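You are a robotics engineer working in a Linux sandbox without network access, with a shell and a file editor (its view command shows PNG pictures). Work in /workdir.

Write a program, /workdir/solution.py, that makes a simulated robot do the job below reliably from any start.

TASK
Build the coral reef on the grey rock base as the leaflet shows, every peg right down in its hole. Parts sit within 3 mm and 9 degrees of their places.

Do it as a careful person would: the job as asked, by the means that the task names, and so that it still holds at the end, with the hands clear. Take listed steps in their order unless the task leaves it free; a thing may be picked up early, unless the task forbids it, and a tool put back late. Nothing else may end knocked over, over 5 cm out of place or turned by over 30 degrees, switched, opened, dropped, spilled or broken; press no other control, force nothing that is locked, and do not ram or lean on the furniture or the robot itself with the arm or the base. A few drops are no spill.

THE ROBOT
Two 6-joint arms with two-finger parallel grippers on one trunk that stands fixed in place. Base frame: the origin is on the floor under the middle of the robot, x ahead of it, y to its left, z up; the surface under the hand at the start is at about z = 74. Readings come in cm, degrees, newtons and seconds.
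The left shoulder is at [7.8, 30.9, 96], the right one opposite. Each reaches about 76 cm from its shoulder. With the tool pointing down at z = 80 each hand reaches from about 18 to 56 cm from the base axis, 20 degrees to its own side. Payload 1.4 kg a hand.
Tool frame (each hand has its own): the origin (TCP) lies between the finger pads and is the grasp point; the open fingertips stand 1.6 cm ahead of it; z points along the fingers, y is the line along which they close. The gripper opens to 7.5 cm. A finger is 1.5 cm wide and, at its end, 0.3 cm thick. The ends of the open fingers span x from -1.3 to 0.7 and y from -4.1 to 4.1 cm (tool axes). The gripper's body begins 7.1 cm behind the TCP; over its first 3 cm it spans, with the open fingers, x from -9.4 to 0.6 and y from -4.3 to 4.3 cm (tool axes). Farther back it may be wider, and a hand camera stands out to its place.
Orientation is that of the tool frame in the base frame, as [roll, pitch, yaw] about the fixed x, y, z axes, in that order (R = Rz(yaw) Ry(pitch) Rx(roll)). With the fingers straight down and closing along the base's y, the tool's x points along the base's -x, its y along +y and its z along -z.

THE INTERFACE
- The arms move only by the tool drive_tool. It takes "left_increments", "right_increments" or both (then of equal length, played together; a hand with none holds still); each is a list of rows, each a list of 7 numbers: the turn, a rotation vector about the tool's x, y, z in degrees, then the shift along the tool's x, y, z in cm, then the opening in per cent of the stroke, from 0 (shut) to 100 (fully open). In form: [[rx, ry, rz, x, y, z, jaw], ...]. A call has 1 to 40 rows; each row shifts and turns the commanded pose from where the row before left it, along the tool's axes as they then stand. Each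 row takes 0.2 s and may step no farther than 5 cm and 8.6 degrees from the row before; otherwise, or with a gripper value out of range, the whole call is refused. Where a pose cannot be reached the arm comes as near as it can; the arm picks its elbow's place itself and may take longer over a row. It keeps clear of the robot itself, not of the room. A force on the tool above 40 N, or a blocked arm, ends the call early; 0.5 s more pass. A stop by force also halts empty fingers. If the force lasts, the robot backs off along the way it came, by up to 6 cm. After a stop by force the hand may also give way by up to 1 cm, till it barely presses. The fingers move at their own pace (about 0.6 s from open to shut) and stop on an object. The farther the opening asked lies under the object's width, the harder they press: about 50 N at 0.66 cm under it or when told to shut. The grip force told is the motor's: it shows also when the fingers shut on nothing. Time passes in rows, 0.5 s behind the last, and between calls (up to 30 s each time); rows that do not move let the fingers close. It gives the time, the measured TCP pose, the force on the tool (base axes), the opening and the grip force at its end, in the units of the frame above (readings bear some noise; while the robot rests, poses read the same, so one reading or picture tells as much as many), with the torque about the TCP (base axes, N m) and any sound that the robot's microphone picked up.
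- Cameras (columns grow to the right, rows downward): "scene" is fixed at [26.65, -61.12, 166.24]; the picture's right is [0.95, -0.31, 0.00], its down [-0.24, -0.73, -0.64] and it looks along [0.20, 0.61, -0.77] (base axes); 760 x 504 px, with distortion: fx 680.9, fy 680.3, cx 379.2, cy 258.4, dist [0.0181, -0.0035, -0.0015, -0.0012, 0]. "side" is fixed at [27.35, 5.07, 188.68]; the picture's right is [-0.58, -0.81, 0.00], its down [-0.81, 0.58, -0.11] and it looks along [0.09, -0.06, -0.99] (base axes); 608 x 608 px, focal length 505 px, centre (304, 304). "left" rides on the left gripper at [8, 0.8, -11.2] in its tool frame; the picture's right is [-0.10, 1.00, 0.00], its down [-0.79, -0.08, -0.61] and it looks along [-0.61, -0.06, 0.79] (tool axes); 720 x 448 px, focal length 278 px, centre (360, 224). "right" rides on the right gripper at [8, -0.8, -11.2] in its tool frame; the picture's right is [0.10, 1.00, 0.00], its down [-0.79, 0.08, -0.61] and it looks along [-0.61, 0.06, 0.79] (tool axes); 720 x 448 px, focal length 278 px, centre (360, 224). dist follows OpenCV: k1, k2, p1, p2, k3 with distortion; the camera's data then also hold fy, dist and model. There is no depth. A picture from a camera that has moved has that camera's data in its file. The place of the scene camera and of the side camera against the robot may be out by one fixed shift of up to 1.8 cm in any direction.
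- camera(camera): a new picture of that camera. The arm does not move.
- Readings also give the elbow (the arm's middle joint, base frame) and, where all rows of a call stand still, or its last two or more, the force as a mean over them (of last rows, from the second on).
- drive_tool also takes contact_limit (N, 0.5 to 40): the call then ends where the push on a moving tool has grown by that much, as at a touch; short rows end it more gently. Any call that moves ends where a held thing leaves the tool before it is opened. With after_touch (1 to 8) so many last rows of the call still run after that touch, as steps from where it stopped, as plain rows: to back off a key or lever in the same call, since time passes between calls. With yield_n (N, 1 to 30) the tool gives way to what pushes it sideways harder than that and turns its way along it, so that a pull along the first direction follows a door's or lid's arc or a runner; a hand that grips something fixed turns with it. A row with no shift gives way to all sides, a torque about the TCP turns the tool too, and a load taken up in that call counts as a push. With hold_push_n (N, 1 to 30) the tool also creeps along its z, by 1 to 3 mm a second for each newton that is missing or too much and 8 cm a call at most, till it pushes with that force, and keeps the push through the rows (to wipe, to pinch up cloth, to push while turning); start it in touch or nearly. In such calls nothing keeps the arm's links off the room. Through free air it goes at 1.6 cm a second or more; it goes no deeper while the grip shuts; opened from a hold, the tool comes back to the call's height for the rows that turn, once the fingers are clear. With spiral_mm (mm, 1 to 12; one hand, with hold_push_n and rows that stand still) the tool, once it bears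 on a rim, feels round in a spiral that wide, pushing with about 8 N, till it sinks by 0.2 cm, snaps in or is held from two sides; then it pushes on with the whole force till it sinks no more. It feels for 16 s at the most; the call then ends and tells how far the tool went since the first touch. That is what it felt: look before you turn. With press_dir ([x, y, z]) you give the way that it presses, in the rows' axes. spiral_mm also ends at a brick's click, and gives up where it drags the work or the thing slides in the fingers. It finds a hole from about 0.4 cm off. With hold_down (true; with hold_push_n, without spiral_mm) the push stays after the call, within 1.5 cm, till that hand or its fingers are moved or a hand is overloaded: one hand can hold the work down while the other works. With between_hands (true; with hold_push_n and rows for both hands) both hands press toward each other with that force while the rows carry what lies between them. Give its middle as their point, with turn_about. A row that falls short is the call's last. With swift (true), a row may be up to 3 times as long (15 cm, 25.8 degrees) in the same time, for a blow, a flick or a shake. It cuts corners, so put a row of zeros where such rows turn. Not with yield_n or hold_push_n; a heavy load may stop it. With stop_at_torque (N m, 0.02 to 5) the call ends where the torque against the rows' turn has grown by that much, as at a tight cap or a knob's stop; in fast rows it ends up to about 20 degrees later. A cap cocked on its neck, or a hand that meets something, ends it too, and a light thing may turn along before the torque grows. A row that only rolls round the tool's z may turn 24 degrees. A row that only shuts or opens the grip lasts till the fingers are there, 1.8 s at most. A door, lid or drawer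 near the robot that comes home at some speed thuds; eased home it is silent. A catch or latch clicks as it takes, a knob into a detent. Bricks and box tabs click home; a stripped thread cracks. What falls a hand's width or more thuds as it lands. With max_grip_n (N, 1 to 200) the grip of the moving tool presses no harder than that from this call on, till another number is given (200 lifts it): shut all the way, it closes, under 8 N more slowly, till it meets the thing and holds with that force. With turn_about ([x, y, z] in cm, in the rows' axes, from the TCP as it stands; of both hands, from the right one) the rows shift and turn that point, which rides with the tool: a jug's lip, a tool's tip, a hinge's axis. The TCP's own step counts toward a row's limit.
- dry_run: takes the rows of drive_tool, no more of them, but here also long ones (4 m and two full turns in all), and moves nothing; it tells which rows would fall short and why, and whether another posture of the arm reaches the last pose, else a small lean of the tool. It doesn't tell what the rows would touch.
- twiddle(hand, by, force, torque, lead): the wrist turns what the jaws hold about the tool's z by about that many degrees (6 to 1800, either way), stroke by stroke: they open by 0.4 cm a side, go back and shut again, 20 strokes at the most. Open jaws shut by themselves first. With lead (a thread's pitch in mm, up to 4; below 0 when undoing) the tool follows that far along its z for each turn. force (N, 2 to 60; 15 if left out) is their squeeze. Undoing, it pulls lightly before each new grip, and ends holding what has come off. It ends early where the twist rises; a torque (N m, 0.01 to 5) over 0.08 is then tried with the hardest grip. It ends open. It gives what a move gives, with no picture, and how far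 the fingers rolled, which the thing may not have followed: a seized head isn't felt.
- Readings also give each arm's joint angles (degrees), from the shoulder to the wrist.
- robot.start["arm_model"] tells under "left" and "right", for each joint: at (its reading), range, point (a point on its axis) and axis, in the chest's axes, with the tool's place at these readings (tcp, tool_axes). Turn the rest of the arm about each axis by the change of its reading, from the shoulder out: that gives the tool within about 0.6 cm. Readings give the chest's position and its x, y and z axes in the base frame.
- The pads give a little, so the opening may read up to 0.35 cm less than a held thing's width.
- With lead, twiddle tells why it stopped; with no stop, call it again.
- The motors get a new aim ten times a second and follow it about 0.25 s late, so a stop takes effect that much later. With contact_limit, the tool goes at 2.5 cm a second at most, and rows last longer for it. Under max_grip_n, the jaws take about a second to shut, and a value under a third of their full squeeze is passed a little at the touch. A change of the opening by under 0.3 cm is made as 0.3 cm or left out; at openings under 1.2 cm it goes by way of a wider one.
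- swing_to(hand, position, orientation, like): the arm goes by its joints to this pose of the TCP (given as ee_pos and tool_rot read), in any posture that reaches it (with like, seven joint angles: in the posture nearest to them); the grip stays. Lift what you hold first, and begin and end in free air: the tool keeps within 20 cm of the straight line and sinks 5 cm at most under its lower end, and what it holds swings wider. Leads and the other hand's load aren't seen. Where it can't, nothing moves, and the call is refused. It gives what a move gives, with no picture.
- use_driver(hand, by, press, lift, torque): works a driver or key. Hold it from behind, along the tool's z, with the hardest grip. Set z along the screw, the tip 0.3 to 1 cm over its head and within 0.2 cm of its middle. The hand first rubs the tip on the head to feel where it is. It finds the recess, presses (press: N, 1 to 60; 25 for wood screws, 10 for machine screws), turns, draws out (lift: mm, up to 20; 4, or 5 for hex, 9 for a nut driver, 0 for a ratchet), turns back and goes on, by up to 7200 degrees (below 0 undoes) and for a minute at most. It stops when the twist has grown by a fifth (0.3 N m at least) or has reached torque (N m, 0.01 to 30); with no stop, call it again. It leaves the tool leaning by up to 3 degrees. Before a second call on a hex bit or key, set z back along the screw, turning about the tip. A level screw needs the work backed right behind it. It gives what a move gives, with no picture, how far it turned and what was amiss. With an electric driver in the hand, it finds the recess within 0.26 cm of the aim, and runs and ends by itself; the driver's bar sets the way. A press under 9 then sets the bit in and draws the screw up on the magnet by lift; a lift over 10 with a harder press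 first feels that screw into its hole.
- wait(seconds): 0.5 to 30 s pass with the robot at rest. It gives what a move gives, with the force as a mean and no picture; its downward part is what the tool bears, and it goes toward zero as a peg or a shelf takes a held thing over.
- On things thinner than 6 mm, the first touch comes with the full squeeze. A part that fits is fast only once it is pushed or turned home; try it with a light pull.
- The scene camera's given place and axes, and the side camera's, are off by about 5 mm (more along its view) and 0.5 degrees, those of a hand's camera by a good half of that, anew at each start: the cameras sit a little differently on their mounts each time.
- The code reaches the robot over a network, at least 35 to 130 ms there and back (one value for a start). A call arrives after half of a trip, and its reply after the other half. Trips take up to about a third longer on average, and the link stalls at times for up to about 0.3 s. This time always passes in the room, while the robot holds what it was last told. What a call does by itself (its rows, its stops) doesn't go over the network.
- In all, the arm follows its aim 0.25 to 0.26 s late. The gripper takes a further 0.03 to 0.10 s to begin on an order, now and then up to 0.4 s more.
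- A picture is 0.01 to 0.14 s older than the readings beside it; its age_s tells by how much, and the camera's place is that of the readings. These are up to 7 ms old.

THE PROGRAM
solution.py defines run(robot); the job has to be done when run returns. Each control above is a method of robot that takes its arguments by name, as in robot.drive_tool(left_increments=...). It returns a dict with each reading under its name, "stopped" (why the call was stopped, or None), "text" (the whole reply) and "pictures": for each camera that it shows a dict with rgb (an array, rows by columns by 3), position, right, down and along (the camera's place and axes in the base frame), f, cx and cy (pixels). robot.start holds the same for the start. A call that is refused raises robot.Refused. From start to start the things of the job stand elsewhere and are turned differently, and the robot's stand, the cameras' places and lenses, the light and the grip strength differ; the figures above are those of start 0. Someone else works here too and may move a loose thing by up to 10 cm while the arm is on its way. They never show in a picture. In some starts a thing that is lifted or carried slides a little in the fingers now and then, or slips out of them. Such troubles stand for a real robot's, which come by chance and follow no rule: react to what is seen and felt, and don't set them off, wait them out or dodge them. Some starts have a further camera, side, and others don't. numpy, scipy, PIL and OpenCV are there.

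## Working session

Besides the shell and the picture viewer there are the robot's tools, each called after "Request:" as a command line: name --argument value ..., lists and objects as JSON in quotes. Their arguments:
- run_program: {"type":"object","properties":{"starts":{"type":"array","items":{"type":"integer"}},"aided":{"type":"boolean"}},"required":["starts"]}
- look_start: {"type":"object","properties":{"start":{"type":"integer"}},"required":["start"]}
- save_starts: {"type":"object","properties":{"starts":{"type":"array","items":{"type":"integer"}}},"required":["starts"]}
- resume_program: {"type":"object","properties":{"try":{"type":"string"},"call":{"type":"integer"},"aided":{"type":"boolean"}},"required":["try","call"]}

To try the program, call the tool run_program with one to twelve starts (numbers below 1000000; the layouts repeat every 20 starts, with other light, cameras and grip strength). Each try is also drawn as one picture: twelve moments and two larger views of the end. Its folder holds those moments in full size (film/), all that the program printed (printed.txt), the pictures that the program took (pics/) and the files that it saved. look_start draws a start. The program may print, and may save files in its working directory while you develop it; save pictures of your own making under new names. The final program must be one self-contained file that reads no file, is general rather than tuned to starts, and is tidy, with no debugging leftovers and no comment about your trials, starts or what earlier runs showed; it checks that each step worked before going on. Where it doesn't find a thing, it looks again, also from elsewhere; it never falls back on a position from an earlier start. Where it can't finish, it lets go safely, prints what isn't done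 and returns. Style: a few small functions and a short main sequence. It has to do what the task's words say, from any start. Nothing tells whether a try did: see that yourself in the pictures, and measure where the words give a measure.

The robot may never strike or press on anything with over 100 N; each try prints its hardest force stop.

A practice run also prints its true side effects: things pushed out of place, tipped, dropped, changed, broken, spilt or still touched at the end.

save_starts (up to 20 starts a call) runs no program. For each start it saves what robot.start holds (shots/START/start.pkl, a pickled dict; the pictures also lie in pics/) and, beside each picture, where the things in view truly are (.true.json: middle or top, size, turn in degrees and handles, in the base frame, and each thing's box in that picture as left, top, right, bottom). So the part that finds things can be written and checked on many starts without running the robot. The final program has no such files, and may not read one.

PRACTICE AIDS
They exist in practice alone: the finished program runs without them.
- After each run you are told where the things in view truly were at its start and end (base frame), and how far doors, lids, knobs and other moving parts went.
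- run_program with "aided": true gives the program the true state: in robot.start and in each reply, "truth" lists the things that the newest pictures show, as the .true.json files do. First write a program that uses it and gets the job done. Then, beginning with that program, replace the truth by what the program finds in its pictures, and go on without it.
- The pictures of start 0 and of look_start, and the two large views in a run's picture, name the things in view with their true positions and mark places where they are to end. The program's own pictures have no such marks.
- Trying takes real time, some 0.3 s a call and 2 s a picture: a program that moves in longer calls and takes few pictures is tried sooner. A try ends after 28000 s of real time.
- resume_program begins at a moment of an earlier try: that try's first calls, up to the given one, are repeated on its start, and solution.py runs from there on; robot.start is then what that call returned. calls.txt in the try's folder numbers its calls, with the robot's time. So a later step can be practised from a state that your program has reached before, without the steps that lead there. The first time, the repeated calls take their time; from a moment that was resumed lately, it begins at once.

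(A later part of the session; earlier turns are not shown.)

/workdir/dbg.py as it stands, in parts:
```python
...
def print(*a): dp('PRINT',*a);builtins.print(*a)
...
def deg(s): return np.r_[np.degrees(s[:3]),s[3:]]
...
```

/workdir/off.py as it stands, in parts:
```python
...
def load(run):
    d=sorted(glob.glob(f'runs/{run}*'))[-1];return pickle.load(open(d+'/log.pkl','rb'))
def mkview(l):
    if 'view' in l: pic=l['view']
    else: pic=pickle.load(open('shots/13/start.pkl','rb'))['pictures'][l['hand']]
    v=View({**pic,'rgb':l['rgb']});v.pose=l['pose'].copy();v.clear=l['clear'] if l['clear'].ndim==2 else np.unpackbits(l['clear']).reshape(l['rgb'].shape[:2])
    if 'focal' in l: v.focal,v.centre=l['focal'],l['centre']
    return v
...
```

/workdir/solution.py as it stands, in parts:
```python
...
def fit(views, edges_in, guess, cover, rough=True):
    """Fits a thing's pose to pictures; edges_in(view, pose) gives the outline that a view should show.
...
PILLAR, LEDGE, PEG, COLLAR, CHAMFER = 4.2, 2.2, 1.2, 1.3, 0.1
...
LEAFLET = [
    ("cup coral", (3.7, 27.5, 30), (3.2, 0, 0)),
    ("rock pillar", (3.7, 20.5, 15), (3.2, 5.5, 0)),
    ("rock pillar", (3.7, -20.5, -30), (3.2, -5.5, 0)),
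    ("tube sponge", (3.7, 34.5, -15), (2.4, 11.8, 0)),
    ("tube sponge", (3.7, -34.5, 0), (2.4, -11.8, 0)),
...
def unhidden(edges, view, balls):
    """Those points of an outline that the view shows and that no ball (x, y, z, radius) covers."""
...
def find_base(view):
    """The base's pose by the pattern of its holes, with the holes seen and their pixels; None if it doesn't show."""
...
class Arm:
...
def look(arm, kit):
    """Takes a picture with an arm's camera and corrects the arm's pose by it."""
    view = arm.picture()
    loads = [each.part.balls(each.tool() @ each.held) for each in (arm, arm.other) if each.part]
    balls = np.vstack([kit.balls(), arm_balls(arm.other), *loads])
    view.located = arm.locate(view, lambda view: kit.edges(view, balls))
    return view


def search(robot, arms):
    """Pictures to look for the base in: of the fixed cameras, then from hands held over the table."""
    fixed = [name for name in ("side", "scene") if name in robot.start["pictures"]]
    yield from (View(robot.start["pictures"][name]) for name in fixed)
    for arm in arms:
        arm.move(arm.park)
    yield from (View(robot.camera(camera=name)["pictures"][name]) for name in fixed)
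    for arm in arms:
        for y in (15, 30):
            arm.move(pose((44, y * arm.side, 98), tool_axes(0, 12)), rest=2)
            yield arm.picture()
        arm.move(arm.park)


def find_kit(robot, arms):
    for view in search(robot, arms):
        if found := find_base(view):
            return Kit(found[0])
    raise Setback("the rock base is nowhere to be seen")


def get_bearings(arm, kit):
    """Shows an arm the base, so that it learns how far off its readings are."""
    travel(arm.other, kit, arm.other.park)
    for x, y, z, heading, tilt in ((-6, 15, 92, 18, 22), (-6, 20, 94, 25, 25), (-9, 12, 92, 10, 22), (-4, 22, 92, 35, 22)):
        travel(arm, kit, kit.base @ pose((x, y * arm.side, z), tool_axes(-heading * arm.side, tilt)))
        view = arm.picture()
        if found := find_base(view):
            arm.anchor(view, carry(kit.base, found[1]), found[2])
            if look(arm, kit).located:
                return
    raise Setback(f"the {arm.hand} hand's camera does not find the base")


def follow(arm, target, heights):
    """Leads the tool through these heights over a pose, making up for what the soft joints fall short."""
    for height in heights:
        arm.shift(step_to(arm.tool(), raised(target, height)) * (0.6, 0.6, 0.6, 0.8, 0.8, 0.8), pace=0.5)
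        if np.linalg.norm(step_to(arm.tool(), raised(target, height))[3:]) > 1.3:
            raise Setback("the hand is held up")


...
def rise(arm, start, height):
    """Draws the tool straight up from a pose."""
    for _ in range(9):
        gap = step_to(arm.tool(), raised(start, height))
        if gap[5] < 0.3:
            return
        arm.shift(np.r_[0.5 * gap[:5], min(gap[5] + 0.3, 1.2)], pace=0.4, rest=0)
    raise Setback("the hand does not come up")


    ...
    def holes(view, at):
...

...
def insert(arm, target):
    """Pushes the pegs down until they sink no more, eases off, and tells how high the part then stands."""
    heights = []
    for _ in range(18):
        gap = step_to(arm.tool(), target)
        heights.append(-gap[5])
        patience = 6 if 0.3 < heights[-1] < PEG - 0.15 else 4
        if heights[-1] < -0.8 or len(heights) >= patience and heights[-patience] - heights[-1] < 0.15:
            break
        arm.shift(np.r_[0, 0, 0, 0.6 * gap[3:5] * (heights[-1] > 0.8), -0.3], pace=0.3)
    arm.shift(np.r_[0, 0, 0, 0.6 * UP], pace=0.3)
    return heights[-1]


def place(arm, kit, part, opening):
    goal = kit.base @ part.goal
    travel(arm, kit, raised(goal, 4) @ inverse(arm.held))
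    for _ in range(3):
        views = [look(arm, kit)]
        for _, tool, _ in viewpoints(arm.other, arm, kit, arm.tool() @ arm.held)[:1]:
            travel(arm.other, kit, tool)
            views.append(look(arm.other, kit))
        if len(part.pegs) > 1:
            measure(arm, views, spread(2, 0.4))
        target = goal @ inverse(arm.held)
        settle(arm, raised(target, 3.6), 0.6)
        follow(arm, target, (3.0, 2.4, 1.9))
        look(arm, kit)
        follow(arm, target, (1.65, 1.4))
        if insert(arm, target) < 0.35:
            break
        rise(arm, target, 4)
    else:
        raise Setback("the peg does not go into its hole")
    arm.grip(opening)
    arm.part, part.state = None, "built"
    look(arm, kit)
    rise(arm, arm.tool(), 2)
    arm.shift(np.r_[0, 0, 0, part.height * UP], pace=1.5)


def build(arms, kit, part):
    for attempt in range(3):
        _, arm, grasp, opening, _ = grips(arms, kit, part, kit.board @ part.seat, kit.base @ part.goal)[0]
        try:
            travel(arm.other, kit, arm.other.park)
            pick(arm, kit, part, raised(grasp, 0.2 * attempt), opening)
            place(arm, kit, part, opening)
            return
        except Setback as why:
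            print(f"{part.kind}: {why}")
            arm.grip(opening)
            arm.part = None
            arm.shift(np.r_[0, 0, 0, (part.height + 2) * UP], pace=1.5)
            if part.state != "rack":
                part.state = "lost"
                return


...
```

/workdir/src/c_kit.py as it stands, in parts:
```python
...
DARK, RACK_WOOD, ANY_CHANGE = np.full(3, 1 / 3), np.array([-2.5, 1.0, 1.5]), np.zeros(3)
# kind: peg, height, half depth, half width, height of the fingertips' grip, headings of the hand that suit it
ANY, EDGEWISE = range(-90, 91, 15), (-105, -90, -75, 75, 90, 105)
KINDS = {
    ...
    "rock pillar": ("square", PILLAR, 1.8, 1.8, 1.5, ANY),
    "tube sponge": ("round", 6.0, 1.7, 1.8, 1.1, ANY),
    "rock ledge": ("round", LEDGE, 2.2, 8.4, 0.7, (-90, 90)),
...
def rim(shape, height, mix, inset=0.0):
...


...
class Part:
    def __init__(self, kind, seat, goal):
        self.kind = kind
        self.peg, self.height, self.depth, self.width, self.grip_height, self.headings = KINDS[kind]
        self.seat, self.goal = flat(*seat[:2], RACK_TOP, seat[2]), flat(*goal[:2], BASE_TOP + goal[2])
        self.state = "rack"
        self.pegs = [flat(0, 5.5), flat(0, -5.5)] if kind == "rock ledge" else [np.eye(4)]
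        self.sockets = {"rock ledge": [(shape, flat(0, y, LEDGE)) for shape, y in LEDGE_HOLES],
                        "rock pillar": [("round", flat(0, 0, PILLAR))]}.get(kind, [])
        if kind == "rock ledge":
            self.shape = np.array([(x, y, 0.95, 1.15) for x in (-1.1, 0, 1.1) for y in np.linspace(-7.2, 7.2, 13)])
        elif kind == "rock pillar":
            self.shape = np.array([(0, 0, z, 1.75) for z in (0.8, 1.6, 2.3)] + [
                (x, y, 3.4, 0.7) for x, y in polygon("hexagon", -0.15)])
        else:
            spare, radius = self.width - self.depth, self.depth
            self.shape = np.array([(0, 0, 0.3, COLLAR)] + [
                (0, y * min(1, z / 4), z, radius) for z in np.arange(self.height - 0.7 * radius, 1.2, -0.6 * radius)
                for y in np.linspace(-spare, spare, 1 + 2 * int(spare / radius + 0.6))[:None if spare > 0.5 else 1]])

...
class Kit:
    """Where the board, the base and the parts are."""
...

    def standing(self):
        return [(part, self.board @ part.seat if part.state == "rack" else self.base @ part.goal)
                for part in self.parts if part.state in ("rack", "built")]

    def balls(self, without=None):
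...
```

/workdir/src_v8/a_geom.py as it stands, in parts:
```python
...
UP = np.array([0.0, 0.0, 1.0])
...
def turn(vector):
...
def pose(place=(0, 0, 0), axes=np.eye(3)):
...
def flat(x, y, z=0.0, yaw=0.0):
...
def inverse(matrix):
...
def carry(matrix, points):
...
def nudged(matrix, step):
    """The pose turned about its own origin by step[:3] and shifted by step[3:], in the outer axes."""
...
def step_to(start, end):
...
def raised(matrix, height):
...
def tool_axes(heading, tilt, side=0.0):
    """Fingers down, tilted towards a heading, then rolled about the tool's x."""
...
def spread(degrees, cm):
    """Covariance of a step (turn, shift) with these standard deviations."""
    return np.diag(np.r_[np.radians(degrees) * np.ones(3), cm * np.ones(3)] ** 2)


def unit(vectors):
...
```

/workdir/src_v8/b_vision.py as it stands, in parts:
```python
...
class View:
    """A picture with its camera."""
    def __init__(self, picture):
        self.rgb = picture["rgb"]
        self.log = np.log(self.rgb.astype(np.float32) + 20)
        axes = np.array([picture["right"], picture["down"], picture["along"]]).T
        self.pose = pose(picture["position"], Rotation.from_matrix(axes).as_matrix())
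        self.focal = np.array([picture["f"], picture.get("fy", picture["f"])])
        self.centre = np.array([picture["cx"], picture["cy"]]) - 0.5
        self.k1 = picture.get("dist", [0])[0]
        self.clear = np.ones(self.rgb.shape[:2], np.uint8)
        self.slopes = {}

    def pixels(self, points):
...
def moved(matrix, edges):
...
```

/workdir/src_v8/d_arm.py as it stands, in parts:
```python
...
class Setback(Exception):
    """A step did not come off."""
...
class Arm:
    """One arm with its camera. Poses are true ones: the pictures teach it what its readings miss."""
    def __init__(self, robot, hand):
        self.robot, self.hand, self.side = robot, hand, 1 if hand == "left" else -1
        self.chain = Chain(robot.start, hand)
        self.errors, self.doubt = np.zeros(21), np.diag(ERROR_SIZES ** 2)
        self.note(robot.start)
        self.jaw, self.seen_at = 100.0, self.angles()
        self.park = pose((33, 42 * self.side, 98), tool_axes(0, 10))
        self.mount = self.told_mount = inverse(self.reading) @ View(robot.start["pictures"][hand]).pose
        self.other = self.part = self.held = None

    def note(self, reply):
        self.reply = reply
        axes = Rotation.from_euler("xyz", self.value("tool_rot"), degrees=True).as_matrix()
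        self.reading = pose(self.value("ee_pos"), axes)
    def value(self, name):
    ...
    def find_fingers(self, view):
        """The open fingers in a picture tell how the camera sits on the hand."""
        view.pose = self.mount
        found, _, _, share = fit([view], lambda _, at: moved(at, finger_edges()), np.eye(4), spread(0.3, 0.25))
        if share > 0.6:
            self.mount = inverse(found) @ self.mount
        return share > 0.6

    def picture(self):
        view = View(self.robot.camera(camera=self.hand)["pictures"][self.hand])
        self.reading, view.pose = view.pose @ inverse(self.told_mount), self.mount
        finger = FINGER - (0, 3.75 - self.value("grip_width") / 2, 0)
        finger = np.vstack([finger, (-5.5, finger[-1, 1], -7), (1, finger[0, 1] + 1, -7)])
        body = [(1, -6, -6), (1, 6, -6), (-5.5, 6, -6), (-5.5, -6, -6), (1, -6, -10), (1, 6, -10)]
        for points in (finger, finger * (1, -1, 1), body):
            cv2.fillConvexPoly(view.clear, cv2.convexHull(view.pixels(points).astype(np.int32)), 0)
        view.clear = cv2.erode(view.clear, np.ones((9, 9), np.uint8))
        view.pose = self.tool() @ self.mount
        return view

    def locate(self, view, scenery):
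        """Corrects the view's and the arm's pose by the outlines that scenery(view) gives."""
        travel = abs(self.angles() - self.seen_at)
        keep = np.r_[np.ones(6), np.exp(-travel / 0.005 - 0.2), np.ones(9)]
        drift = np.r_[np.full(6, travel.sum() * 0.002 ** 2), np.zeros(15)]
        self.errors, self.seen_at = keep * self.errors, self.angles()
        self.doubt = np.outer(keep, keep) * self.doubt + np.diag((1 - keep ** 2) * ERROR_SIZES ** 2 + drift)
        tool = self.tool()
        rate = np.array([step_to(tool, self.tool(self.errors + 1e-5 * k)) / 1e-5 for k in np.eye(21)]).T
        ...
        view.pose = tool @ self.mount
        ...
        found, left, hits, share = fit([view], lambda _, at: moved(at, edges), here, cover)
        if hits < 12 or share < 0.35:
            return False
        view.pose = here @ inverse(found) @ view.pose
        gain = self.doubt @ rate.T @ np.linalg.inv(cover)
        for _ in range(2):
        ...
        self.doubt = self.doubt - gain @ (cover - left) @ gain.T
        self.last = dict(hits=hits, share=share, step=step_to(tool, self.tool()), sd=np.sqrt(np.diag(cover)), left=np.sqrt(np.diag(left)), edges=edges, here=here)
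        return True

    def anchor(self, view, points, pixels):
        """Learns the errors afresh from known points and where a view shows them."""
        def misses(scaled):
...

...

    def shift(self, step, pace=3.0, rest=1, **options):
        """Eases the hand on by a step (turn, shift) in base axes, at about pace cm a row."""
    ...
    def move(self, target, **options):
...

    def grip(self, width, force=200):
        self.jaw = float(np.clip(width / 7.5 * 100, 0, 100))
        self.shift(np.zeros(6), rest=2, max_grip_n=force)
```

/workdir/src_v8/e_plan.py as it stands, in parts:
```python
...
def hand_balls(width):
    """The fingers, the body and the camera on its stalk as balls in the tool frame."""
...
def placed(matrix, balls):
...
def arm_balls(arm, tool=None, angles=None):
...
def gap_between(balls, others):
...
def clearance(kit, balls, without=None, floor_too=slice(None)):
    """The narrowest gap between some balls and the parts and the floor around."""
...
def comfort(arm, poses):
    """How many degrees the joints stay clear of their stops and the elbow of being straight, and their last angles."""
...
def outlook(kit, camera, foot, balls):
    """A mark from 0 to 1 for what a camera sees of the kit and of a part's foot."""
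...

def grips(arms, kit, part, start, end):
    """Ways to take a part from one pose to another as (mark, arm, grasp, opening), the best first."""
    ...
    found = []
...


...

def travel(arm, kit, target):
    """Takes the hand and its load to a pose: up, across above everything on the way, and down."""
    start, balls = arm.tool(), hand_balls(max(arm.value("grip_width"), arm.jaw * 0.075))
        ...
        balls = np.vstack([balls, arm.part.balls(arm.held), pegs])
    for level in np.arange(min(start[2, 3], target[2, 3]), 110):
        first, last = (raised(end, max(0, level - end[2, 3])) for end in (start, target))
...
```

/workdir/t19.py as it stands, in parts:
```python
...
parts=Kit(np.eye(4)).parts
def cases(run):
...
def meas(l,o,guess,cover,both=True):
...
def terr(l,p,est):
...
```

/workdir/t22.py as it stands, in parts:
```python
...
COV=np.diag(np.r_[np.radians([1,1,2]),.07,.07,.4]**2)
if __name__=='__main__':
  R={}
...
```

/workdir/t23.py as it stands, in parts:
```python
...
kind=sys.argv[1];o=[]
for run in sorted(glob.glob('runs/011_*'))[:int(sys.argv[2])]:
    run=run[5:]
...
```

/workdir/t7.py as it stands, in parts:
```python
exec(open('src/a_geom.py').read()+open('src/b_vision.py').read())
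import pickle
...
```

```bash
cd /workdir && cat > t25.py <<'E'
__name__='x';exec(open('t19.py').read())
for p in parts:p.state='held'
for s in (0,1,4,6,7,8,10,11,12,14):
    for i,l,o in cases(f'009_start{s}'):
        p=parts[l['part']];at=l['tool']@l['held']
        if l['part']!=5:continue
        f,left,hits,share,_,_=meas(l,o,at,spread(4,.25))
        print(s,i,l['tag'],deg(step_to(at,f)),terr(l,p,at),terr(o,p,at),terr(o,p,f),hits,'%.2f'%share)
E
python t25.py; grep -A25 "^rock ledge" runs/009_start12/out.txt | cut -c1-200
```

```text
0 49 over [-0.36 -0.76  0.06  0.02 -0.15 -0.05] [ 0.08 -0.1  -0.04  0.38  2.    1.83] [-0.02 -0.1  -0.04  0.38  2.    1.83] [-0.04  0.04  0.02  0.33  2.    0.99] 86 0.67
1 49 over [-0.19 -0.12 -0.    0.   -0.02  0.02] [ 0.03 -0.07  0.03  0.37  2.    1.94] [ 0.03 -0.17  0.03  0.37  2.    1.94] [ 0.02 -0.15  0.01  0.37  2.    1.75] 87 0.70
4 49 over [-0.06 -0.13  0.08  0.   -0.05 -0.03] [ 0.03 -0.15 -0.03 -0.6   2.    2.09] [ 0.03 -0.15 -0.03 -0.6   2.    2.09] [ 0.02 -0.1  -0.   -0.67  2.    1.95] 88 0.69
6 49 over [ 0.24 -0.23  0.21  0.03  0.01 -0.02] [ 0.04  0.01 -0.01 -0.63  3.    2.8 ] [ 0.04 -0.09 -0.01 -0.63  3.    2.8 ] [ 0.01 -0.1   0.01 -0.85  3.    2.72] 80 0.63
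7 49 over [-0.04  0.44  0.16 -0.01 -0.07 -0.02] [ 0.04 -0.21 -0.01  0.31  2.    2.29] [ 0.04 -0.21 -0.01  0.31  2.    2.29] [ 0.05 -0.14  0.01  0.15  2.    2.59] 76 0.66
8 49 over [-0.26 -0.3  -0.04  0.01 -0.16 -0.07] [ 1.   -0.19  0.87  0.46  1.    1.71] [ 0.2   0.01 -0.13  0.46  1.    1.71] [ 0.2   0.17 -0.06  0.51  1.    1.36] 90 0.71
10 49 over [-0.18 -0.05  0.17  0.01 -0.12 -0.03] [ 0.06 -0.13 -0.01  0.47  2.    2.01] [ 0.06 -0.13 -0.01  0.47  2.    2.01] [ 0.05 -0.01  0.02  0.3   2.    1.89] 86 0.67
11 49 over [-0.08 -0.14 -0.    0.   -0.1  -0.04] [-0.03 -0.14  0.    0.31  2.    2.17] [-0.03 -0.14  0.    0.31  2.    2.17] [-0.04 -0.04  0.04  0.31  2.    2.01] 101 0.81
12 49 over [-3.05  0.14 -1.38  0.06 -0.36 -0.45] [ 1.51 -0.34  0.89 -1.58  1.    2.14] [ 0.31 -0.14 -0.51 -1.58  2.    2.14] [ 0.25  0.19 -0.06 -0.12  2.    1.93] 77 0.61
14 49 over [-0.19 -0.12 -0.    0.   -0.02  0.02] [ 0.03 -0.07  0.03  0.37  2.    1.94] [ 0.03 -0.17  0.03  0.37  2.    1.94] [ 0.02 -0.15  0.01  0.37  2.    1.75] 87 0.70
rock ledge left [-90.    40.   -12.     1.91  12.     5.87   1.59] t 264.6 call 209
   look 42 above l True 36 0.54 innov [-0.05  1.42  0.16 -0.53 -0.02 -0.43] 
   look 43 pre l True 35 0.61 innov [-0.18  0.31 -0.15 -0.16 -0.1  -0.  ] 
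   at 219 F [-2.2, 0.1, -0.1] w 6.18 aim-read [ 0.29 -0.1  -0.01] off [-0.07  0.11  0.08 -0.05  0.02  0.27]
   look 44 shut l True 19 0.50 innov [-0.04 -0.04 -0.02  0.   -0.02  0.03] 
   shut 225 F [-0.5, -0.4, -0.6] w 4.88 aim-read [ 0.09 -0.07  0.06] off [ 0.41 -0.69 -0.22  0.21  0.07  0.26]
   lift 227 F [-2.1, -0.2, -1.9] w 4.66 aim-read [ 0.37 -0.41  1.26] off [ 0.77  0.56 -0.22 -0.21  0.26  0.74]
   look 45 lift l False 19 0.50 innov [-0.04 -0.04 -0.02  0.   -0.02  0.03] true-est [ 0.13 -0.31 -0.28] yaw 0.3 tilt 8 (est 1.1)
   lift 230 F [-7.5, 0.8, -3.6] w 4.55 aim-read [ 0.87 -0.45  1.79] off [ 0.39  1.53  0.28 -0.49  0.06  2.09]
   look 46 lift l False 19 0.50 innov [-0.04 -0.04 -0.02  0.   -0.02  0.03] true-est [ 0.11 -0.08 -0.39] yaw 1.7 tilt 10 (est 1.5)
   lift 234 F [-5.4, 0.9, -4.3] w 4.4 aim-read [ 0.69 -0.51  1.58] off [ 0.01 -0.02  0.36  0.17  0.03  4.63]
   look 47 lift l True 45 0.60 innov [ 0.24  0.68  0.11 -0.25  0.09 -0.27] true-est [ 0.18 -0.12 -0.16] yaw 5.6 tilt 10 (est 0.7)
   hard 237 F [-0.9, -0.9, -2.6] w 4.4 aim-read [ 0.68 -0.5   1.54] off [ 0.27  0.74  0.61 -0.08  0.11  4.4 ]
   look 48 snap l True 36 0.47 innov [ 0.01  0.1   0.02 -0.04 -0.01 -0.02] true-est [-0.04 -0.09 -0.17] yaw -2.0 tilt 10 (est 9.3)
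   ledge fit 32 0.5714285714285714 [-2.21  1.52 -1.81  0.05  0.12 -0.3 ] [0.32 1.51 0.21 0.06 0.19 0.05] true-est [-0.1  -0.23  0.12] yaw -0.4 tilt 10 (est 7.8)
   look 49 over l False 36 0.47 innov [ 0.01  0.1   0.02 -0.04 -0.01 -0.02] true-est [ 1.51 -0.34  0.89] yaw -1.6 tilt 1 (est 2.1)
   viewpoint [30.   24.    9.   35.   36.    1.97 57.82  0.92]
   look 50 obs r True 190 0.90 innov [-0.22 -0.04 -0.06  0.04 -0.09 -0.11] 
       true-est [ 0.31 -0.14 -0.51] yaw -1.6 tilt 2 (est 2.1)
   ledge fit 68 0.6071428571428571 [-3.03  0.41 -1.38  0.05 -0.36 -0.45] [0.09 0.96 0.16 0.04 0.02 0.01] true-est [ 0.26  0.19 -0.06] yaw -0.1 tilt 2 (est 2.1)
   look 51 hover l False 36 0.47 innov [ 0.01  0.1   0.02 -0.04 -0.01 -0.02] true-est [0.51 0.21 0.2 ] yaw 0.2 tilt 0 (est 0.1)
   hover 248 F [1.2, 0.0, -2.6] w 4.4 aim-read [ 0.61 -0.52  1.4 ] off [-0.09  0.05 -0.13 -0.08  0.01  1.62]
   down [1.62 1.46 1.15 0.98 0.92 0.91 0.87]
   down 254 F [-0.1, 0.0, 0.8] w 4.4 aim-read [ 0.35 -0.39  0.3 ] off [-0.49 -0.92 -0.1   0.08 -0.04  0.87]
   open 256 F [0.9, 0.5, 0.9] w 6.22 aim-read [ 0.2  -0.37  0.72] off [-0.72 -1.36  0.08  0.23 -0.06  1.03]
   look 52 open l False 36 0.47 innov [ 0.01  0.1   0.02 -0.04 -0.01 -0.02] 
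```

```bash
cd /workdir && python - <<'E'
def sub(path, old, new):
    s=open(path).read(); assert s.count(old)==1,(path,old,s.count(old)); open(path,'w').write(s.replace(old,new))
sub('src/b_vision.py','''        self.slopes = {}
''','''        self.slopes, self.located, self.other_arm = {}, False, None
''')
sub('src/c_kit.py','ANY, EDGEWISE = range(-90, 91, 15), (-105, -90, -75, 75, 90, 105)','ANY, EDGEWISE = range(-90, 91, 15), (-105, -90, -75, -68, 68, 75, 90, 105)')
sub('src/c_kit.py','("round", 6.0, 1.7, 1.8, 1.1, ANY)','("round", 6.0, 1.7, 1.8, 1.1, (-30, 30))')
sub('src/c_kit.py','''    def standing(self):
        return [(part, self.board @ part.seat if part.state == "rack" else self.base @ part.goal)
                for part in self.parts if part.state in ("rack", "built")]
''','''    def place_of(self, part):
        return self.board @ part.seat if part.state == "rack" else self.base @ part.goal

    def standing(self):
        return [(part, self.place_of(part)) for part in self.parts if part.state != "held"]
''')
sub('src/d_arm.py','''    def picture(self):
        view = View(self.robot.camera(camera=self.hand)["pictures"][self.hand])
''','''    def come_to_rest(self):
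        for _ in range(8):
            before = self.reading
            self.note(self.robot.wait(seconds=0.5))
            if np.linalg.norm(step_to(before, self.reading)[3:]) < 0.04:
                return

    def picture(self):
        self.come_to_rest()
        view = View(self.robot.camera(camera=self.hand)["pictures"][self.hand])
''')
sub('src/d_arm.py','''        if hits < 12 or share < 0.35:
            return False
        view.pose = here @ inverse(found) @ view.pose
''','''        if hits < 12 or share < 0.35:
            return
        view.pose, view.located = here @ inverse(found) @ view.pose, True
''')
s=open('src/d_arm.py').read();i=s.index('        self.last = dict');j=s.index('\n    def anchor')
open('src/d_arm.py','w').write(s[:i]+s[j:])
s=open('src/e_plan.py').read();i=s.index('def grips(');j=s.index('def travel(')
new='''def grips(arms, kit, part):
    """Ways to take a part to its place as (mark, arm, grasp, opening): the best for each heading, the best first."""
    start, end, foot = kit.place_of(part), kit.base @ part.goal, rim("round", 0, DARK, -0.6)
    ways, found = [], {}
    for heading, tilt, side in product(part.headings, range(10, 51, 5), range(-18, 19, 3) if part.long else [0]):
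        grasp, opening = part.grasp(heading, tilt, side)
        hand = hand_balls(opening)
        gap = min(clearance(kit, placed(at @ grasp, hand), part, hand[:, 2] < -3) for at in (start, end))
        askew = np.degrees(np.arccos(min(1, abs(grasp[0, 1])))) if part.long else 0
        mark = 2 * min(gap, 1.5) - ((tilt - 25) / 15) ** 2 - askew
        ways += [(mark - abs(heading + 30 * arm.side) / 60, arm, heading, grasp, opening) for arm in arms if gap > 0.3]
    for mark, arm, heading, grasp, opening in sorted(ways, key=lambda way: -way[0]):
        if found and mark + 7 < max(way[0] for way in found.values()):
            break
        room, _ = comfort(arm, [raised(at @ grasp, height) for at, height in ((start, 0), (start, 7), (end, 0), (end, 6))])
        if room > 0:
            seen = sum(outlook(kit, at @ grasp @ arm.mount, moved(at, foot), kit.balls(part)) for at in (start, end))
            mark += 3 * min(room / 25, 1) - max(0, 10 - room) + 2 * seen
            if mark > found.get((arm, heading), [-np.inf])[0]:
                found[arm, heading] = mark, arm, grasp, opening
    return sorted(found.values(), key=lambda way: -way[0])


def viewpoints(arm, busy, kit):
    """Poses from which an arm sees, from the side, the foot of what the busy arm holds: the best for each bearing."""
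    place, busy_balls = busy.tool() @ busy.held, arm_balls(busy)
    sight = unit((place - busy.tool() @ busy.mount)[:3, 3] * (1, 1, 0))
    foot = np.vstack([moved(place @ peg, rim("round", z, DARK, -0.6)) for peg in busy.part.pegs for z in (0, -2.4)])
    balls, ways, found = np.vstack([kit.balls(), busy_balls]), [], {}
    for bearing, far, high, aside, tilt in product(range(-105, 106, 15), (24, 27, 31), (9, 13), (-35, -20, 20, 35), (22, 36)):
        towards = turn(np.radians(bearing) * UP)[:, 0]
        tool = pose(axes=tool_axes(bearing + aside, tilt))
        tool[:3, 3] = place[:3, 3] - far * towards + high * UP - (tool @ arm.mount)[:3, 3]
        hand = placed(tool, hand_balls(7.5))
        if (gap := min(clearance(kit, hand) - 2.5, gap_between(hand, busy_balls) - 4)) > 0:
            ways.append((min(gap, 3) / 3 + 3 * min(abs(np.cross(sight, towards)[2]), 0.9) - far / 8 - high / 10, bearing, tool))
    for mark, bearing, tool in sorted(ways, key=lambda way: -way[0]):
        if found and mark + 5.5 < max(way[0] for way in found.values()):
            break
        room, angles = comfort(arm, [tool])
        if room > 8 and gap_between(arm_balls(arm, tool, angles), busy_balls) > 3:
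            mark += 6 * outlook(kit, tool @ arm.mount, foot, balls)
            if mark > found.get(bearing, [-np.inf])[0]:
                found[bearing] = mark, tool
    return [tool for _, tool in sorted(found.values(), key=lambda way: -way[0])]


'''
open('src/e_plan.py','w').write(s[:i]+new+s[j:])
sub('src/c_kit.py','''        self.state = "rack"
        self.pegs = [flat(0, 5.5), flat(0, -5.5)] if kind == "rock ledge" else [np.eye(4)]
''','''        self.state, self.long = "rack", kind == "rock ledge"
        self.pegs = [flat(0, 5.5), flat(0, -5.5)] if self.long else [np.eye(4)]
''')
sub('src/c_kit.py','''        if kind == "rock ledge":
            self.shape''','''        if self.long:
            self.shape''')
E
cat > t26.py <<'E'
exec(open('off.py').read())
import sys
st=pickle.load(open('shots/13/start.pkl','rb'));rb=types.SimpleNamespace(start=st)
def hts(g):
    z=g[:3,2];
    for h in range(-105,106):
        pass
    a=Rotation.from_matrix(g[:3,:3]).as_euler('ZYX',degrees=True)
    if abs(a[2])>90: a=np.array([a[0]+180,180-a[1],a[2]+180])
    return np.array([(a[0]+180)%360-180,180-a[1]%360,(a[2]+180)%360-180]).round()
if __name__=='__main__':
 for run in sorted(glob.glob('runs/011_*')):
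    L=pickle.load(open(run+'/log.pkl','rb'));row=run[9:].ljust(12)
    for k in map(int,sys.argv[1].split(',')):
        ls=[l for l in L if l['states'][k]=='rack'];kit=Kit(ls[-1]['base'])
        for j,p in enumerate(kit.parts):p.state='built' if j<k else 'rack'
        arms=[Arm(rb,h) for h in('left','right')]
        for a in arms: l=[x for x in ls if x['hand']==a.hand][-1];a.errors,a.mount=l['errors'],l['mount']
        t=time.time();G=grips(arms,kit,kit.parts[k]);p=kit.parts[k]
        m,a,g,o=G[0];rooms=[comfort(a,[raised(at@g,h)])[0] for at,h in((kit.place_of(p),0),(kit.place_of(p),8),(kit.base@p.goal,0),(kit.base@p.goal,6))]
        row+=f' | {k} {a.hand[0]}{hts(g)} {np.round(rooms)} n{len(G)} {time.time()-t:.0f}s'
    print(row.replace('. ',' ').replace('.]',']'))
E
python t26.py 5,6,7,8
```

```text
start1002    | 5 l[-90  40 -15] [22  8 51 52] n1 3s | 6 l[-68  35   0] [43 35 47 35] n3 0s | 7 l[-68  30   0] [54 45 39 27] n3 0s | 8 r[68 45  0] [47 43 42 32] n2 1s
start123     | 5 l[-90  40 -15] [18  5 54 54] n1 3s | 6 l[-68  35   0] [33 24 50 38] n3 0s | 7 l[-68  25   0] [60 46 36 24] n3 0s | 8 r[68 45  0] [42 37 32 19] n2 1s
start15      | 5 l[-90  45 -12] [11  0 49 49] n1 3s | 6 l[-68  35   0] [31 24 54 43] n3 0s | 7 l[-68  25   0] [61 51 41 29] n3 0s | 8 r[68 40  0] [48 37 29 14] n2 1s
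start16      | 5 l[-90  40 -18] [31 19 53 53] n1 3s | 6 l[-68  40   0] [50 42 52 39] n3 1s | 7 l[-68  30   0] [55 43 36 23] n3 0s | 8 r[68 40  0] [50 43 30 19] n2 0s
start17      | 5 l[-90  45 -15] [20 10 52 52] n1 3s | 6 l[-68  35   0] [28 18 49 37] n3 0s | 7 l[-68  30   0] [59 50 41 29] n3 0s | 8 r[68 45  0] [43 42 35 25] n2 1s
start18      | 5 l[-90  40 -18] [25 14 56 56] n1 3s | 6 l[-68  35   0] [35 25 46 34] n3 0s | 7 l[-68  30   0] [57 45 38 25] n3 0s | 8 r[68 50  0] [38 37 42 32] n2 1s
start19      | 5 l[-90  35 -15] [14 -1 52 52] n1 3s | 6 l[-68  35   0] [38 32 51 40] n3 0s | 7 l[-68  25   0] [57 47 38 26] n3 0s | 8 r[68 45  0] [44 40 40 30] n2 1s
start249     | 5 l[-90  45 -15] [27 17 48 47] n1 3s | 6 l[-68  35   0] [39 29 48 36] n3 0s | 7 l[-68  30   0] [57 47 40 27] n3 0s | 8 r[75 45  0] [40 33 32 18] n2 1s
start4365    | 5 l[-90  40 -12] [19  4 52 51] n1 2s | 6 l[-68  35   0] [40 33 51 39] n3 0s | 7 l[-68  25   0] [58 46 38 26] n3 0s | 8 r[68 45  0] [44 41 38 28] n2 1s
start523454  | 5 l[-90  40  -9] [13 -8 52 51] n1 2s | 6 l[-68  30   0] [23 12 50 38] n3 0s | 7 l[-68  25   0] [61 51 42 30] n3 0s | 8 r[68 45  0] [43 39 43 32] n3 1s
start70007   | 5 l[-90  45 -15] [28 18 49 49] n1 2s | 6 l[-68  35   0] [25 10 50 37] n3 0s | 7 l[-68  30   0] [61 49 41 28] n3 0s | 8 r[68 40  0] [49 40 32 19] n2 0s
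start88811   | 5 l[-90  45 -12] [21  9 51 51] n1 2s | 6 l[-68  35   0] [37 29 50 38] n3 1s | 7 l[-68  25   0] [58 45 37 25] n3 0s | 8 r[68 45  0] [44 38 38 27] n2 1s
```

```bash
cd /workdir && python - <<'E'
def sub(path, old, new):
    s=open(path).read(); assert s.count(old)==1,(path,old,s.count(old)); open(path,'w').write(s.replace(old,new))
sub('src/c_kit.py','(-105, -90, -75, -68, 68, 75, 90, 105)','(-105, -90, -75, 75, 90, 105)')
sub('src/e_plan.py','''        room, _ = comfort(arm, [raised(at @ grasp, height) for at, height in ((start, 0), (start, 7), (end, 0), (end, 6))])
''','''        room, _ = comfort(arm, [at @ grasp for at in (start, raised(start, part.height + 2.5), end, raised(end, 6))])
''')
s=open('src/e_plan.py').read();i=s.index('    for level in np.arange(min(start')
new='''    for lifts in sorted(product((0, 1, 2, 3.5, 5, 7, 9, 12, 16), repeat=2), key=sum):
        first, last = raised(start, lifts[0]), raised(target, lifts[1])
        way = (nudged(first, share * step_to(first, last)) for share in np.linspace(0, 1, 24))
        if all(clearance(kit, placed(tool, balls)) > 2 for tool in way):
            break
    for stop in [stop for stop, lift in zip((first, last), lifts) if lift] + [target]:
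        arm.move(stop)


'''
open('src/e_plan.py','w').write(s[:i]+new)
sub('src/e_plan.py','"""Takes the hand and its load to a pose: up, across above everything on the way, and down."""','"""Takes the hand and its load to a pose: as far up at both ends as clears everything on the way."""')
sub('t26.py','(kit.place_of(p),8)','(kit.place_of(p),p.height+2.5)')
E
python t26.py 5,6,7,8
```

```text
start1002    | 5 l[-90  40 -15] [22 16 51 52] n1 2s | 6 l[-75  35   0] [42 32 41 29] n2 0s | 7 l[-75  35   0] [44 41 37 24] n2 0s | 8 r[75 45  0] [40 31 36 25] n1 0s
start123     | 5 l[-90  40 -15] [18 13 54 54] n1 2s | 6 l[-75  40   0] [42 34 50 38] n2 0s | 7 l[-75  30   0] [51 44 36 24] n2 0s | 8 r[75 45  0] [40 23 26  7] n2 1s
start15      | 5 l[-90  45 -12] [11  8 49 49] n1 2s | 6 l[-75  35   0] [29 21 48 37] n2 0s | 7 l[-75  25   0] [53 46 36 24] n2 0s | 8 r[75 45  0] [39 28 33 22] n1 0s
start16      | 5 l[-90  40 -18] [31 26 53 53] n1 3s | 6 l[-75  40   0] [48 39 44 31] n2 0s | 7 l[-75  35   0] [46 38 34 21] n2 0s | 8 r[75 40  0] [41 32 23 10] n1 0s
start17      | 5 l[-90  40 -15] [16 10 56 56] n1 2s | 6 l[-75  35   0] [26 13 43 31] n2 0s | 7 l[-75  30   0] [51 44 36 23] n2 0s | 8 r[75 45  0] [41 29 29 16] n1 1s
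start18      | 5 l[-90  40 -18] [25 20 56 56] n1 3s | 6 l[-75  40   0] [44 35 45 33] n2 0s | 7 l[-75  35   0] [48 41 36 23] n2 0s | 8 r[75 50  0] [37 21 36 24] n1 1s
start19      | 5 l[-90  35 -15] [14  9 52 52] n1 2s | 6 l[-75  35   0] [37 29 45 33] n2 0s | 7 l[-75  30   0] [48 44 37 25] n2 0s | 8 r[75 45  0] [37 27 33 23] n1 0s
start249     | 5 l[-90  40 -15] [23 18 53 52] n1 3s | 6 l[-75  35   0] [37 26 42 29] n2 0s | 7 l[-75  35   0] [47 42 38 25] n2 0s | 8 r[75 45  0] [40 31 32 18] n1 1s
start4365    | 5 l[-90  40 -12] [19 13 52 51] n1 2s | 6 l[-75  35   0] [39 29 45 33] n2 0s | 7 l[-75  30   0] [48 43 38 26] n2 0s | 8 r[75 45  0] [40 28 32 19] n1 1s
start523454  | 5 l[-90  40  -9] [13  7 52 51] n1 2s | 6 l[-75  35   0] [35 27 50 38] n2 0s | 7 l[-75  25   0] [53 45 38 26] n2 0s | 8 r[75 45  0] [38 26 37 25] n2 1s
start70007   | 5 l[-90  40 -15] [24 18 54 54] n1 3s | 6 l[-75  35   0] [23  4 44 31] n2 0s | 7 l[-75  35   0] [52 46 40 27] n2 0s | 8 r[75 45  0] [41 32 37 26] n1 1s
start88811   | 5 l[-90  40 -12] [17 10 52 50] n1 2s | 6 l[-75  40   0] [46 38 50 38] n2 0s | 7 l[-75  30   0] [49 42 37 25] n2 0s | 8 r[75 45  0] [38 25 32 19] n1 1s
```

```bash
cd /workdir && cat > src/f_work.py <<'E'
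# ---------------------------------------------------------------- looking

def look(arm, kit):
    """Takes a picture with an arm's camera and corrects the arm's pose by it."""
    view = arm.picture()
    view.other_arm = arm_balls(arm.other) + (0, 0, 0, 0.1)
    loads = [each.part.balls(each.tool() @ each.held) for each in (arm, arm.other) if each.part]
    balls = np.vstack([kit.balls(), view.other_arm, *loads])
    arm.locate(view, lambda view: kit.edges(view, balls))
    return view


def spot(kit, part, views, guess, cover):
    """A part's pose near a guess, or None if the pictures don't show it there."""
    def edges(view, at):
        return unhidden(part.edges(at, view.pose[:3, 3]), view, np.vstack([kit.balls(part), view.other_arm]))

    found, _, hits, share = fit(views, edges, guess, cover)
    return found if hits >= 8 and share > 0.45 else None


def height_in_hole(arms, kit, part):
    """How far a standing part is from being right down, by one camera after the other; None if it isn't there."""
    place = kit.place_of(part)
    for arm in arms:
        view = look(arm, kit)
        if view.located and (found := spot(kit, part, [view], place, spread(1, (0.07, 0.07, 0.4)))) is not None:
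            return found[2, 3] - place[2, 3]


def measure(arm, kit, cover):
    """Finds with both hands' cameras how the held part lies, and tells whether they showed it."""
    views = [view for view in (look(arm, kit), look(arm.other, kit)) if view.located]
    found = spot(kit, arm.part, views, arm.tool() @ arm.held, cover)
    if found is not None:
        arm.held = inverse(arm.tool()) @ found
    return found is not None


def search(robot, arms):
    """Pictures to look for the base in: of the fixed cameras, then from hands held over the table."""
    fixed = [name for name in ("side", "scene") if name in robot.start["pictures"]]
    yield from (View(robot.start["pictures"][name]) for name in fixed)
    for arm in arms:
        arm.move(arm.park)
    yield from (View(robot.camera(camera=name)["pictures"][name]) for name in fixed)
    for arm in arms:
        for y in (15, 30):
            arm.move(pose((44, y * arm.side, 98), tool_axes(0, 12)))
            yield arm.picture()
        arm.move(arm.park)


def find_kit(robot, arms):
    for view in search(robot, arms):
        if found := find_base(view):
            return Kit(found[0])
    raise Setback("the rock base is nowhere to be seen")


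def get_bearings(arm, kit):
    """Shows an arm the base, so that it learns how far off its readings are."""
    travel(arm.other, kit, arm.other.park)
    for x, y, z, heading, tilt in ((-6, 15, 92, 18, 22), (-6, 20, 94, 25, 25), (-9, 12, 92, 10, 22), (-4, 22, 92, 35, 22)):
        travel(arm, kit, kit.base @ pose((x, y * arm.side, z), tool_axes(-heading * arm.side, tilt)))
        view = arm.picture()
        if found := find_base(view):
            arm.anchor(view, carry(kit.base, found[1]), found[2])
            if look(arm, kit).located:
                return
    raise Setback(f"the {arm.hand} hand's camera does not find the base")


# ---------------------------------------------------------------- fine moves

def follow(arm, target, heights):
    """Leads the tool through these heights over a pose, making up for what the soft joints fall short."""
    asked = arm.tool()[:3, 3]
    for height in heights:
        step = step_to(arm.tool(), raised(target, height)) * (0.6, 0.6, 0.6, 0.8, 0.8, 0.8)
        arm.shift(step, pace=0.5)
        asked = asked + step[3:]
        if np.linalg.norm(asked - arm.tool()[:3, 3]) > 2.2:
            raise Setback("the hand is held up")


def settle(arm, target, within):
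    for _ in range(3):
        gap = step_to(arm.tool(), target)
        if np.linalg.norm(gap[3:]) < within and np.linalg.norm(gap[:3]) < 0.1 * within:
            return
        arm.shift(0.8 * gap, pace=1.0)


def rise(arm, start, height):
    """Draws the tool straight up from a pose."""
    for _ in range(9):
        gap = step_to(arm.tool(), raised(start, height))
        if gap[5] < 0.3:
            return
        arm.shift(np.r_[0.5 * gap[:5], min(gap[5] + 0.3, 1.2)], pace=0.4, rest=0)
    raise Setback("the hand does not come up")


def insert(arm, target):
    """Pushes the pegs down until they sink no more, eases off, and tells how high the part then stands."""
    heights = []
    for _ in range(18):
        gap = step_to(arm.tool(), target)
        heights.append(-gap[5])
        patience = 6 if 0.3 < heights[-1] < PEG - 0.15 else 4
        if heights[-1] < -0.8 or len(heights) >= patience and heights[-patience] - heights[-1] < 0.15:
            break
        arm.shift(np.r_[0, 0, 0, 0.6 * gap[3:5] * (heights[-1] > 0.8), -0.3], pace=0.3)
    arm.shift(np.r_[0, 0, 0, 0.6 * UP], pace=0.3)
    return heights[-1]


# ---------------------------------------------------------------- the work

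def take(arm, kit, part, grasp, opening):
    """Closes the fingers on a standing part."""
    target = kit.place_of(part) @ grasp
    above, arm.jaw = raised(target, part.height + 2), opening / 0.075
    travel(arm, kit, above)
    from_above = height_in_hole([arm], kit, part)
    settle(arm, above, 0.4)
    follow(arm, target, np.arange(2, part.height + 1.5, 1.8)[::-1])
    heights = [height for height in (from_above, height_in_hole([arm], kit, part)) if height is not None]
    if not heights:
        raise Setback("it is not to be seen where it should stand")
    proud = min(heights) if min(heights) > 0.2 else 0
    follow(arm, raised(target, proud), (1.2, 0.5, 0.05))
    settle(arm, raised(target, proud), 0.14)
    arm.grip(0, force=12 if part.long else 200)
    if not 2.1 < arm.value("grip_width") < opening - 0.5:
        raise Setback("the fingers did not close on it")
    look(arm, kit)
    arm.part, arm.held, part.state = part, inverse(arm.tool()) @ raised(kit.place_of(part), proud), "held"


def lift(arm, kit):
    """Draws the part out of its holes. A long one is held loosely till it is free and can turn square to the fingers."""
    start, part = arm.tool(), arm.part
    if part.long:
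        rise(arm, start, 1)
        rise(arm, start, 1.7)
        arm.grip(0, force=25)
        rise(arm, start, 3.5)
        arm.grip(0)
        across, middle = arm.held[:3, 0], carry(arm.held, (0, 0, 1.2))
        arm.held = pose(middle, turn(np.cross(across, (0, np.sign(across[1]), 0)))) @ pose(-middle) @ arm.held
    rise(arm, start, 2)
    view = look(arm, kit)
    if arm.value("grip_width") < 2.1:
        raise Setback("it slipped out of the fingers")
    if part.long and (found := spot(kit, part, [view], arm.tool() @ arm.held, spread(4, 0.4))) is not None:
        arm.held = inverse(arm.tool()) @ found


def set_down(arm, kit, place):
    """Sets the held part's pegs in the holes at a place, while the other hand's camera watches from the side."""
    for attempt, deep_enough in enumerate((0.35, 0.35, 0.35, 0.9)):
        travel(arm, kit, raised(place, 4) @ inverse(arm.held))
        if stations := viewpoints(arm.other, arm, kit):
            travel(arm.other, kit, stations[attempt % len(stations)])
        if not measure(arm, kit, spread(4, 0.3 + 0.1 * attempt)) and attempt < 2:
            continue
        settle(arm, raised(place, 3.6) @ inverse(arm.held), 0.6)
        follow(arm, place @ inverse(arm.held), (3.0, 2.4, 1.9))
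        measure(arm, kit, spread(1.2, 0.1))
        target = place @ inverse(arm.held)
        follow(arm, target, (1.65, 1.4))
        if abs(insert(arm, target) + 0.1) < deep_enough + 0.1:
            return
        rise(arm, target, 4)
    raise Setback("its peg does not go into the hole")


def let_go(arm, opening, height):
    """Opens the fingers and draws them back along their length."""
    arm.grip(opening)
    arm.part = None
    rise(arm, arm.tool(), 2)
    arm.shift(np.r_[0, 0, 0, -height * arm.tool()[:3, 2]], pace=1.5)


def put_back(arm, kit, part, opening):
    """Frees the hand after a setback; a part that it still holds goes back to its rack."""
    try:
        if arm.part and arm.value("grip_width") > 2.1:
            rise(arm, arm.tool(), 2)
            set_down(arm, kit, kit.board @ part.seat)
    finally:
        part.state = "rack" if arm.part else part.state
        let_go(arm, opening, part.height)


def build(arms, kit, part):
    for attempt in range(4):
        if not (ways := grips(arms, kit, part)):
            break
        _, arm, grasp, opening = ways[attempt % len(ways)]
        travel(arm.other, kit, arm.other.park)
        try:
            take(arm, kit, part, grasp, opening)
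            lift(arm, kit)
            set_down(arm, kit, kit.base @ part.goal)
        except Setback as why:
            print(f"{part.kind}: {why}")
            put_back(arm, kit, part, opening)
            continue
        part.state = "built"
        let_go(arm, opening, part.height)
        if (height := height_in_hole([arm, arm.other], kit, part)) is not None and height < 0.25:
            return
    raise Setback(f"the {part.kind} could not be built in")


def run(robot):
    arms = left, right = Arm(robot, "left"), Arm(robot, "right")
    left.other, right.other = right, left
    kit, done = None, 0
    try:
        kit = find_kit(robot, arms)
        for arm in (right, left):
            get_bearings(arm, kit)
        for part in kit.parts:
            build(arms, kit, part)
            done += 1
    except (Setback, robot.Refused) as why:
        print(f"Stopped: {why}. Not done: {', '.join(kind for kind, _, _ in LEAFLET[done:])}.")
    else:
        print("The reef is built.")
    for arm in arms if kit else []:
        travel(arm, kit, arm.park)
E
python - <<'E'
def sub(path, old, new):
    s=open(path).read(); assert s.count(old)==1,(path,old,s.count(old)); open(path,'w').write(s.replace(old,new))
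sub('src/a_geom.py','cm * np.ones(3)]','np.multiply(cm, np.ones(3))]')
sub('src/d_arm.py','''        self.mount = self.told_mount = inverse(self.reading) @ View(robot.start["pictures"][hand]).pose
        self.other = self.part = self.held = None
''','''        self.other = self.part = self.held = None
        view = View(robot.start["pictures"][hand])
        self.mount = self.told_mount = inverse(self.reading) @ view.pose
        self.find_fingers(view)
''')
sub('src/d_arm.py','''            self.mount = inverse(found) @ self.mount
        return share > 0.6
''','''            self.mount = inverse(found) @ self.mount
''')
sub('src/d_arm.py','''        self.shift(np.zeros(6), rest=2, max_grip_n=force)
''','''        for _ in range(3):
            before = self.value("grip_width")
            self.shift(np.zeros(6), rest=2, max_grip_n=force)
            if abs(self.value("grip_width") - before) < 0.1:
                return
''')
sub('src/d_arm.py','''    def grip(self, width, force=200):
''','''    def grip(self, width, force=200):
        """Opens or shuts the fingers, and waits till they stand still."""
''')
E
cat > dbg.py <<'E'


import pickle,time,sys,builtins,traceback
np.set_printoptions(precision=2,suppress=True,linewidth=220)
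OUT=open('out.txt','w')
def dp(*a): builtins.print(*a,file=OUT,flush=True)
def print(*a): dp('PRINT',*a);builtins.print(*a)
LOG=[];TRUTH=[None];KIT=[None];CALLS=[0];FIT=[None];WAITS=[0]
def deg(s): return np.r_[np.degrees(s[:3]),s[3:]]
class Spy:
    def __init__(s,robot): s.r=robot;s.start=robot.start;s.Refused=robot.Refused
    def __getattr__(s,n):
        f=getattr(s.r,n)
        def g(**k):
            r=f(**k);CALLS[0]+=1;WAITS[0]+=n=='wait'
            if r.get('truth') and n=='camera': TRUTH[0]=r['truth']
            if r.get('stopped'): dp('  STOP',CALLS[0],n,r['stopped'])
            odd=[l for l in r.get('text','').split('\n') if not(':' in l and l.split(':')[0].startswith(('time','left_','right_','chest','left j','right j')))]
            if odd and n=='drive_tool': dp('  TEXT',CALLS[0],str(odd)[:300])
            if n=='camera' and k['camera'] in('scene','side'): LOG.append(dict(tag=k['camera'],pic=r['pictures'][k['camera']],truth=r.get('truth')))
            return r
        return g
def truth(part,est):
    c=[t for t in TRUTH[0] or [] if t['name']==part.kind];b=[t for t in TRUTH[0] or [] if t['name']=='rock base']
    if b: KIT.append(flat(*b[0]['centre'][:2],0,b[0]['yaw']+90))
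    if not c or len(KIT)<2: return ''
    est=KIT[-1]@inverse(KIT[0].base)@est
    mid=carry(est,[0,0,(part.height-1.2)/2])
    t=min(c,key=lambda t:np.linalg.norm(np.array(t['centre'])-mid))
    return f"true-est {np.array(t['centre'])-mid} yaw {t['yaw']+90-np.degrees(np.arctan2(est[1,0],est[0,0])):.1f} tilt {t['tilt']} (est {np.degrees(np.arccos(min(1,est[2,2]))):.1f})"
def wrap(name,after=None,before=None):
    f=globals()[name]
    def g(*a,**k):
        if before: before(*a,**k)
        r=f(*a,**k)
        if after: after(r,*a,**k)
        return r
    globals()[name]=g
wrap('fit',lambda r,views,e,guess,*a,**k:FIT.__setitem__(0,(r[2],r[3],deg(step_to(guess,r[0])))))
def stage():
    f=sys._getframe(1)
    while f and f.f_code.co_name not in('take','lift','set_down','build','get_bearings'):f=f.f_back
    return f.f_code.co_name if f else ''
def _look(view,arm,kit,*_):
    KIT[0]=kit;z=FIT[0];tag=stage();a=arm.other;h=arm if arm.part else a
    dp('   look',len(LOG),'c',CALLS[0],tag,arm.hand[0],view.located,z[0],'%.2f'%z[1],'innov',-z[2],'w',arm.value('grip_width'),'waits',WAITS[0],truth(h.part,h.tool()@h.held) if h.part else '');WAITS[0]=0
    ix=lambda p:kit.parts.index(p) if p else None
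    LOG.append(dict(tag=tag,hand=arm.hand,rgb=view.rgb,pose=view.pose.copy(),clear=np.packbits(view.clear),focal=view.focal,centre=view.centre,tool=arm.tool(),read=arm.reading,mount=arm.mount,q=arm.angles(),width=arm.value('grip_width'),force=arm.value('force'),time=arm.reply['time'],errors=arm.errors,located=view.located,
        held=arm.held,part=ix(arm.part),states=[p.state for p in kit.parts],board=kit.board.copy(),base=kit.base.copy(),truth=TRUTH[0],others=[(a.hand,a.tool(),a.held,ix(a.part),arm_balls(a),a.value('grip_width'))],call=CALLS[0]))
wrap('look',_look)
def state(tag,arm,ref): dp('  ',tag,CALLS[0],'F',arm.value('force'),'w',arm.value('grip_width'),'off',deg(step_to(ref,arm.tool())))
wrap('settle',lambda r,arm,t,*a,**k:state('settle',arm,t))
wrap('insert',lambda r,arm,t,*a,**k:state('down %.2f'%r,arm,t),lambda arm,t,*a,**k:state('hover',arm,t))
def hts(g):
    a=Rotation.from_matrix(g[:3,:3]).as_euler('ZYX',degrees=True)
    if abs(a[2])>90: a=np.array([a[0]+180,180-a[1],a[2]+180])
    return np.array([(a[0]+180)%360-180,180-a[1]%360,(a[2]+180)%360-180]).round()
wrap('take',None,lambda arm,kit,part,g,o:dp(part.kind,'call',CALLS[0],arm.hand,hts(g),'t',arm.reply['time']))
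wrap('find_base',lambda r,v:dp('find_base',r and (len(r[1]),r[0][:2,3],np.degrees(np.arctan2(r[0][1,0],r[0][0,0])))))
wrap('spot',lambda r,kit,part,views,*a:dp('    spot',stage(),part.kind.replace(' ','_'),len(views),r is not None,FIT[0][0],'%.2f'%FIT[0][1],FIT[0][2],truth(part,r) if r is not None and part.state=='held' else ''))
_run=run
def run(robot):
    try: _run(Spy(robot))
    except BaseException: dp(traceback.format_exc());raise
    finally: pickle.dump(LOG,open('log.pkl','wb'))
E
sh mk.sh none.py && python -c "
import ast;ast.parse(open('solution.py').read())" && python -m pyflakes solution.py 2>&1 | head; df -h /workdir | tail -1; du -sh runs
```

```text
python3.13: No module named pyflakes
/dev/vda        252G  6.1G   76G   8% /
4.6G	runs
```

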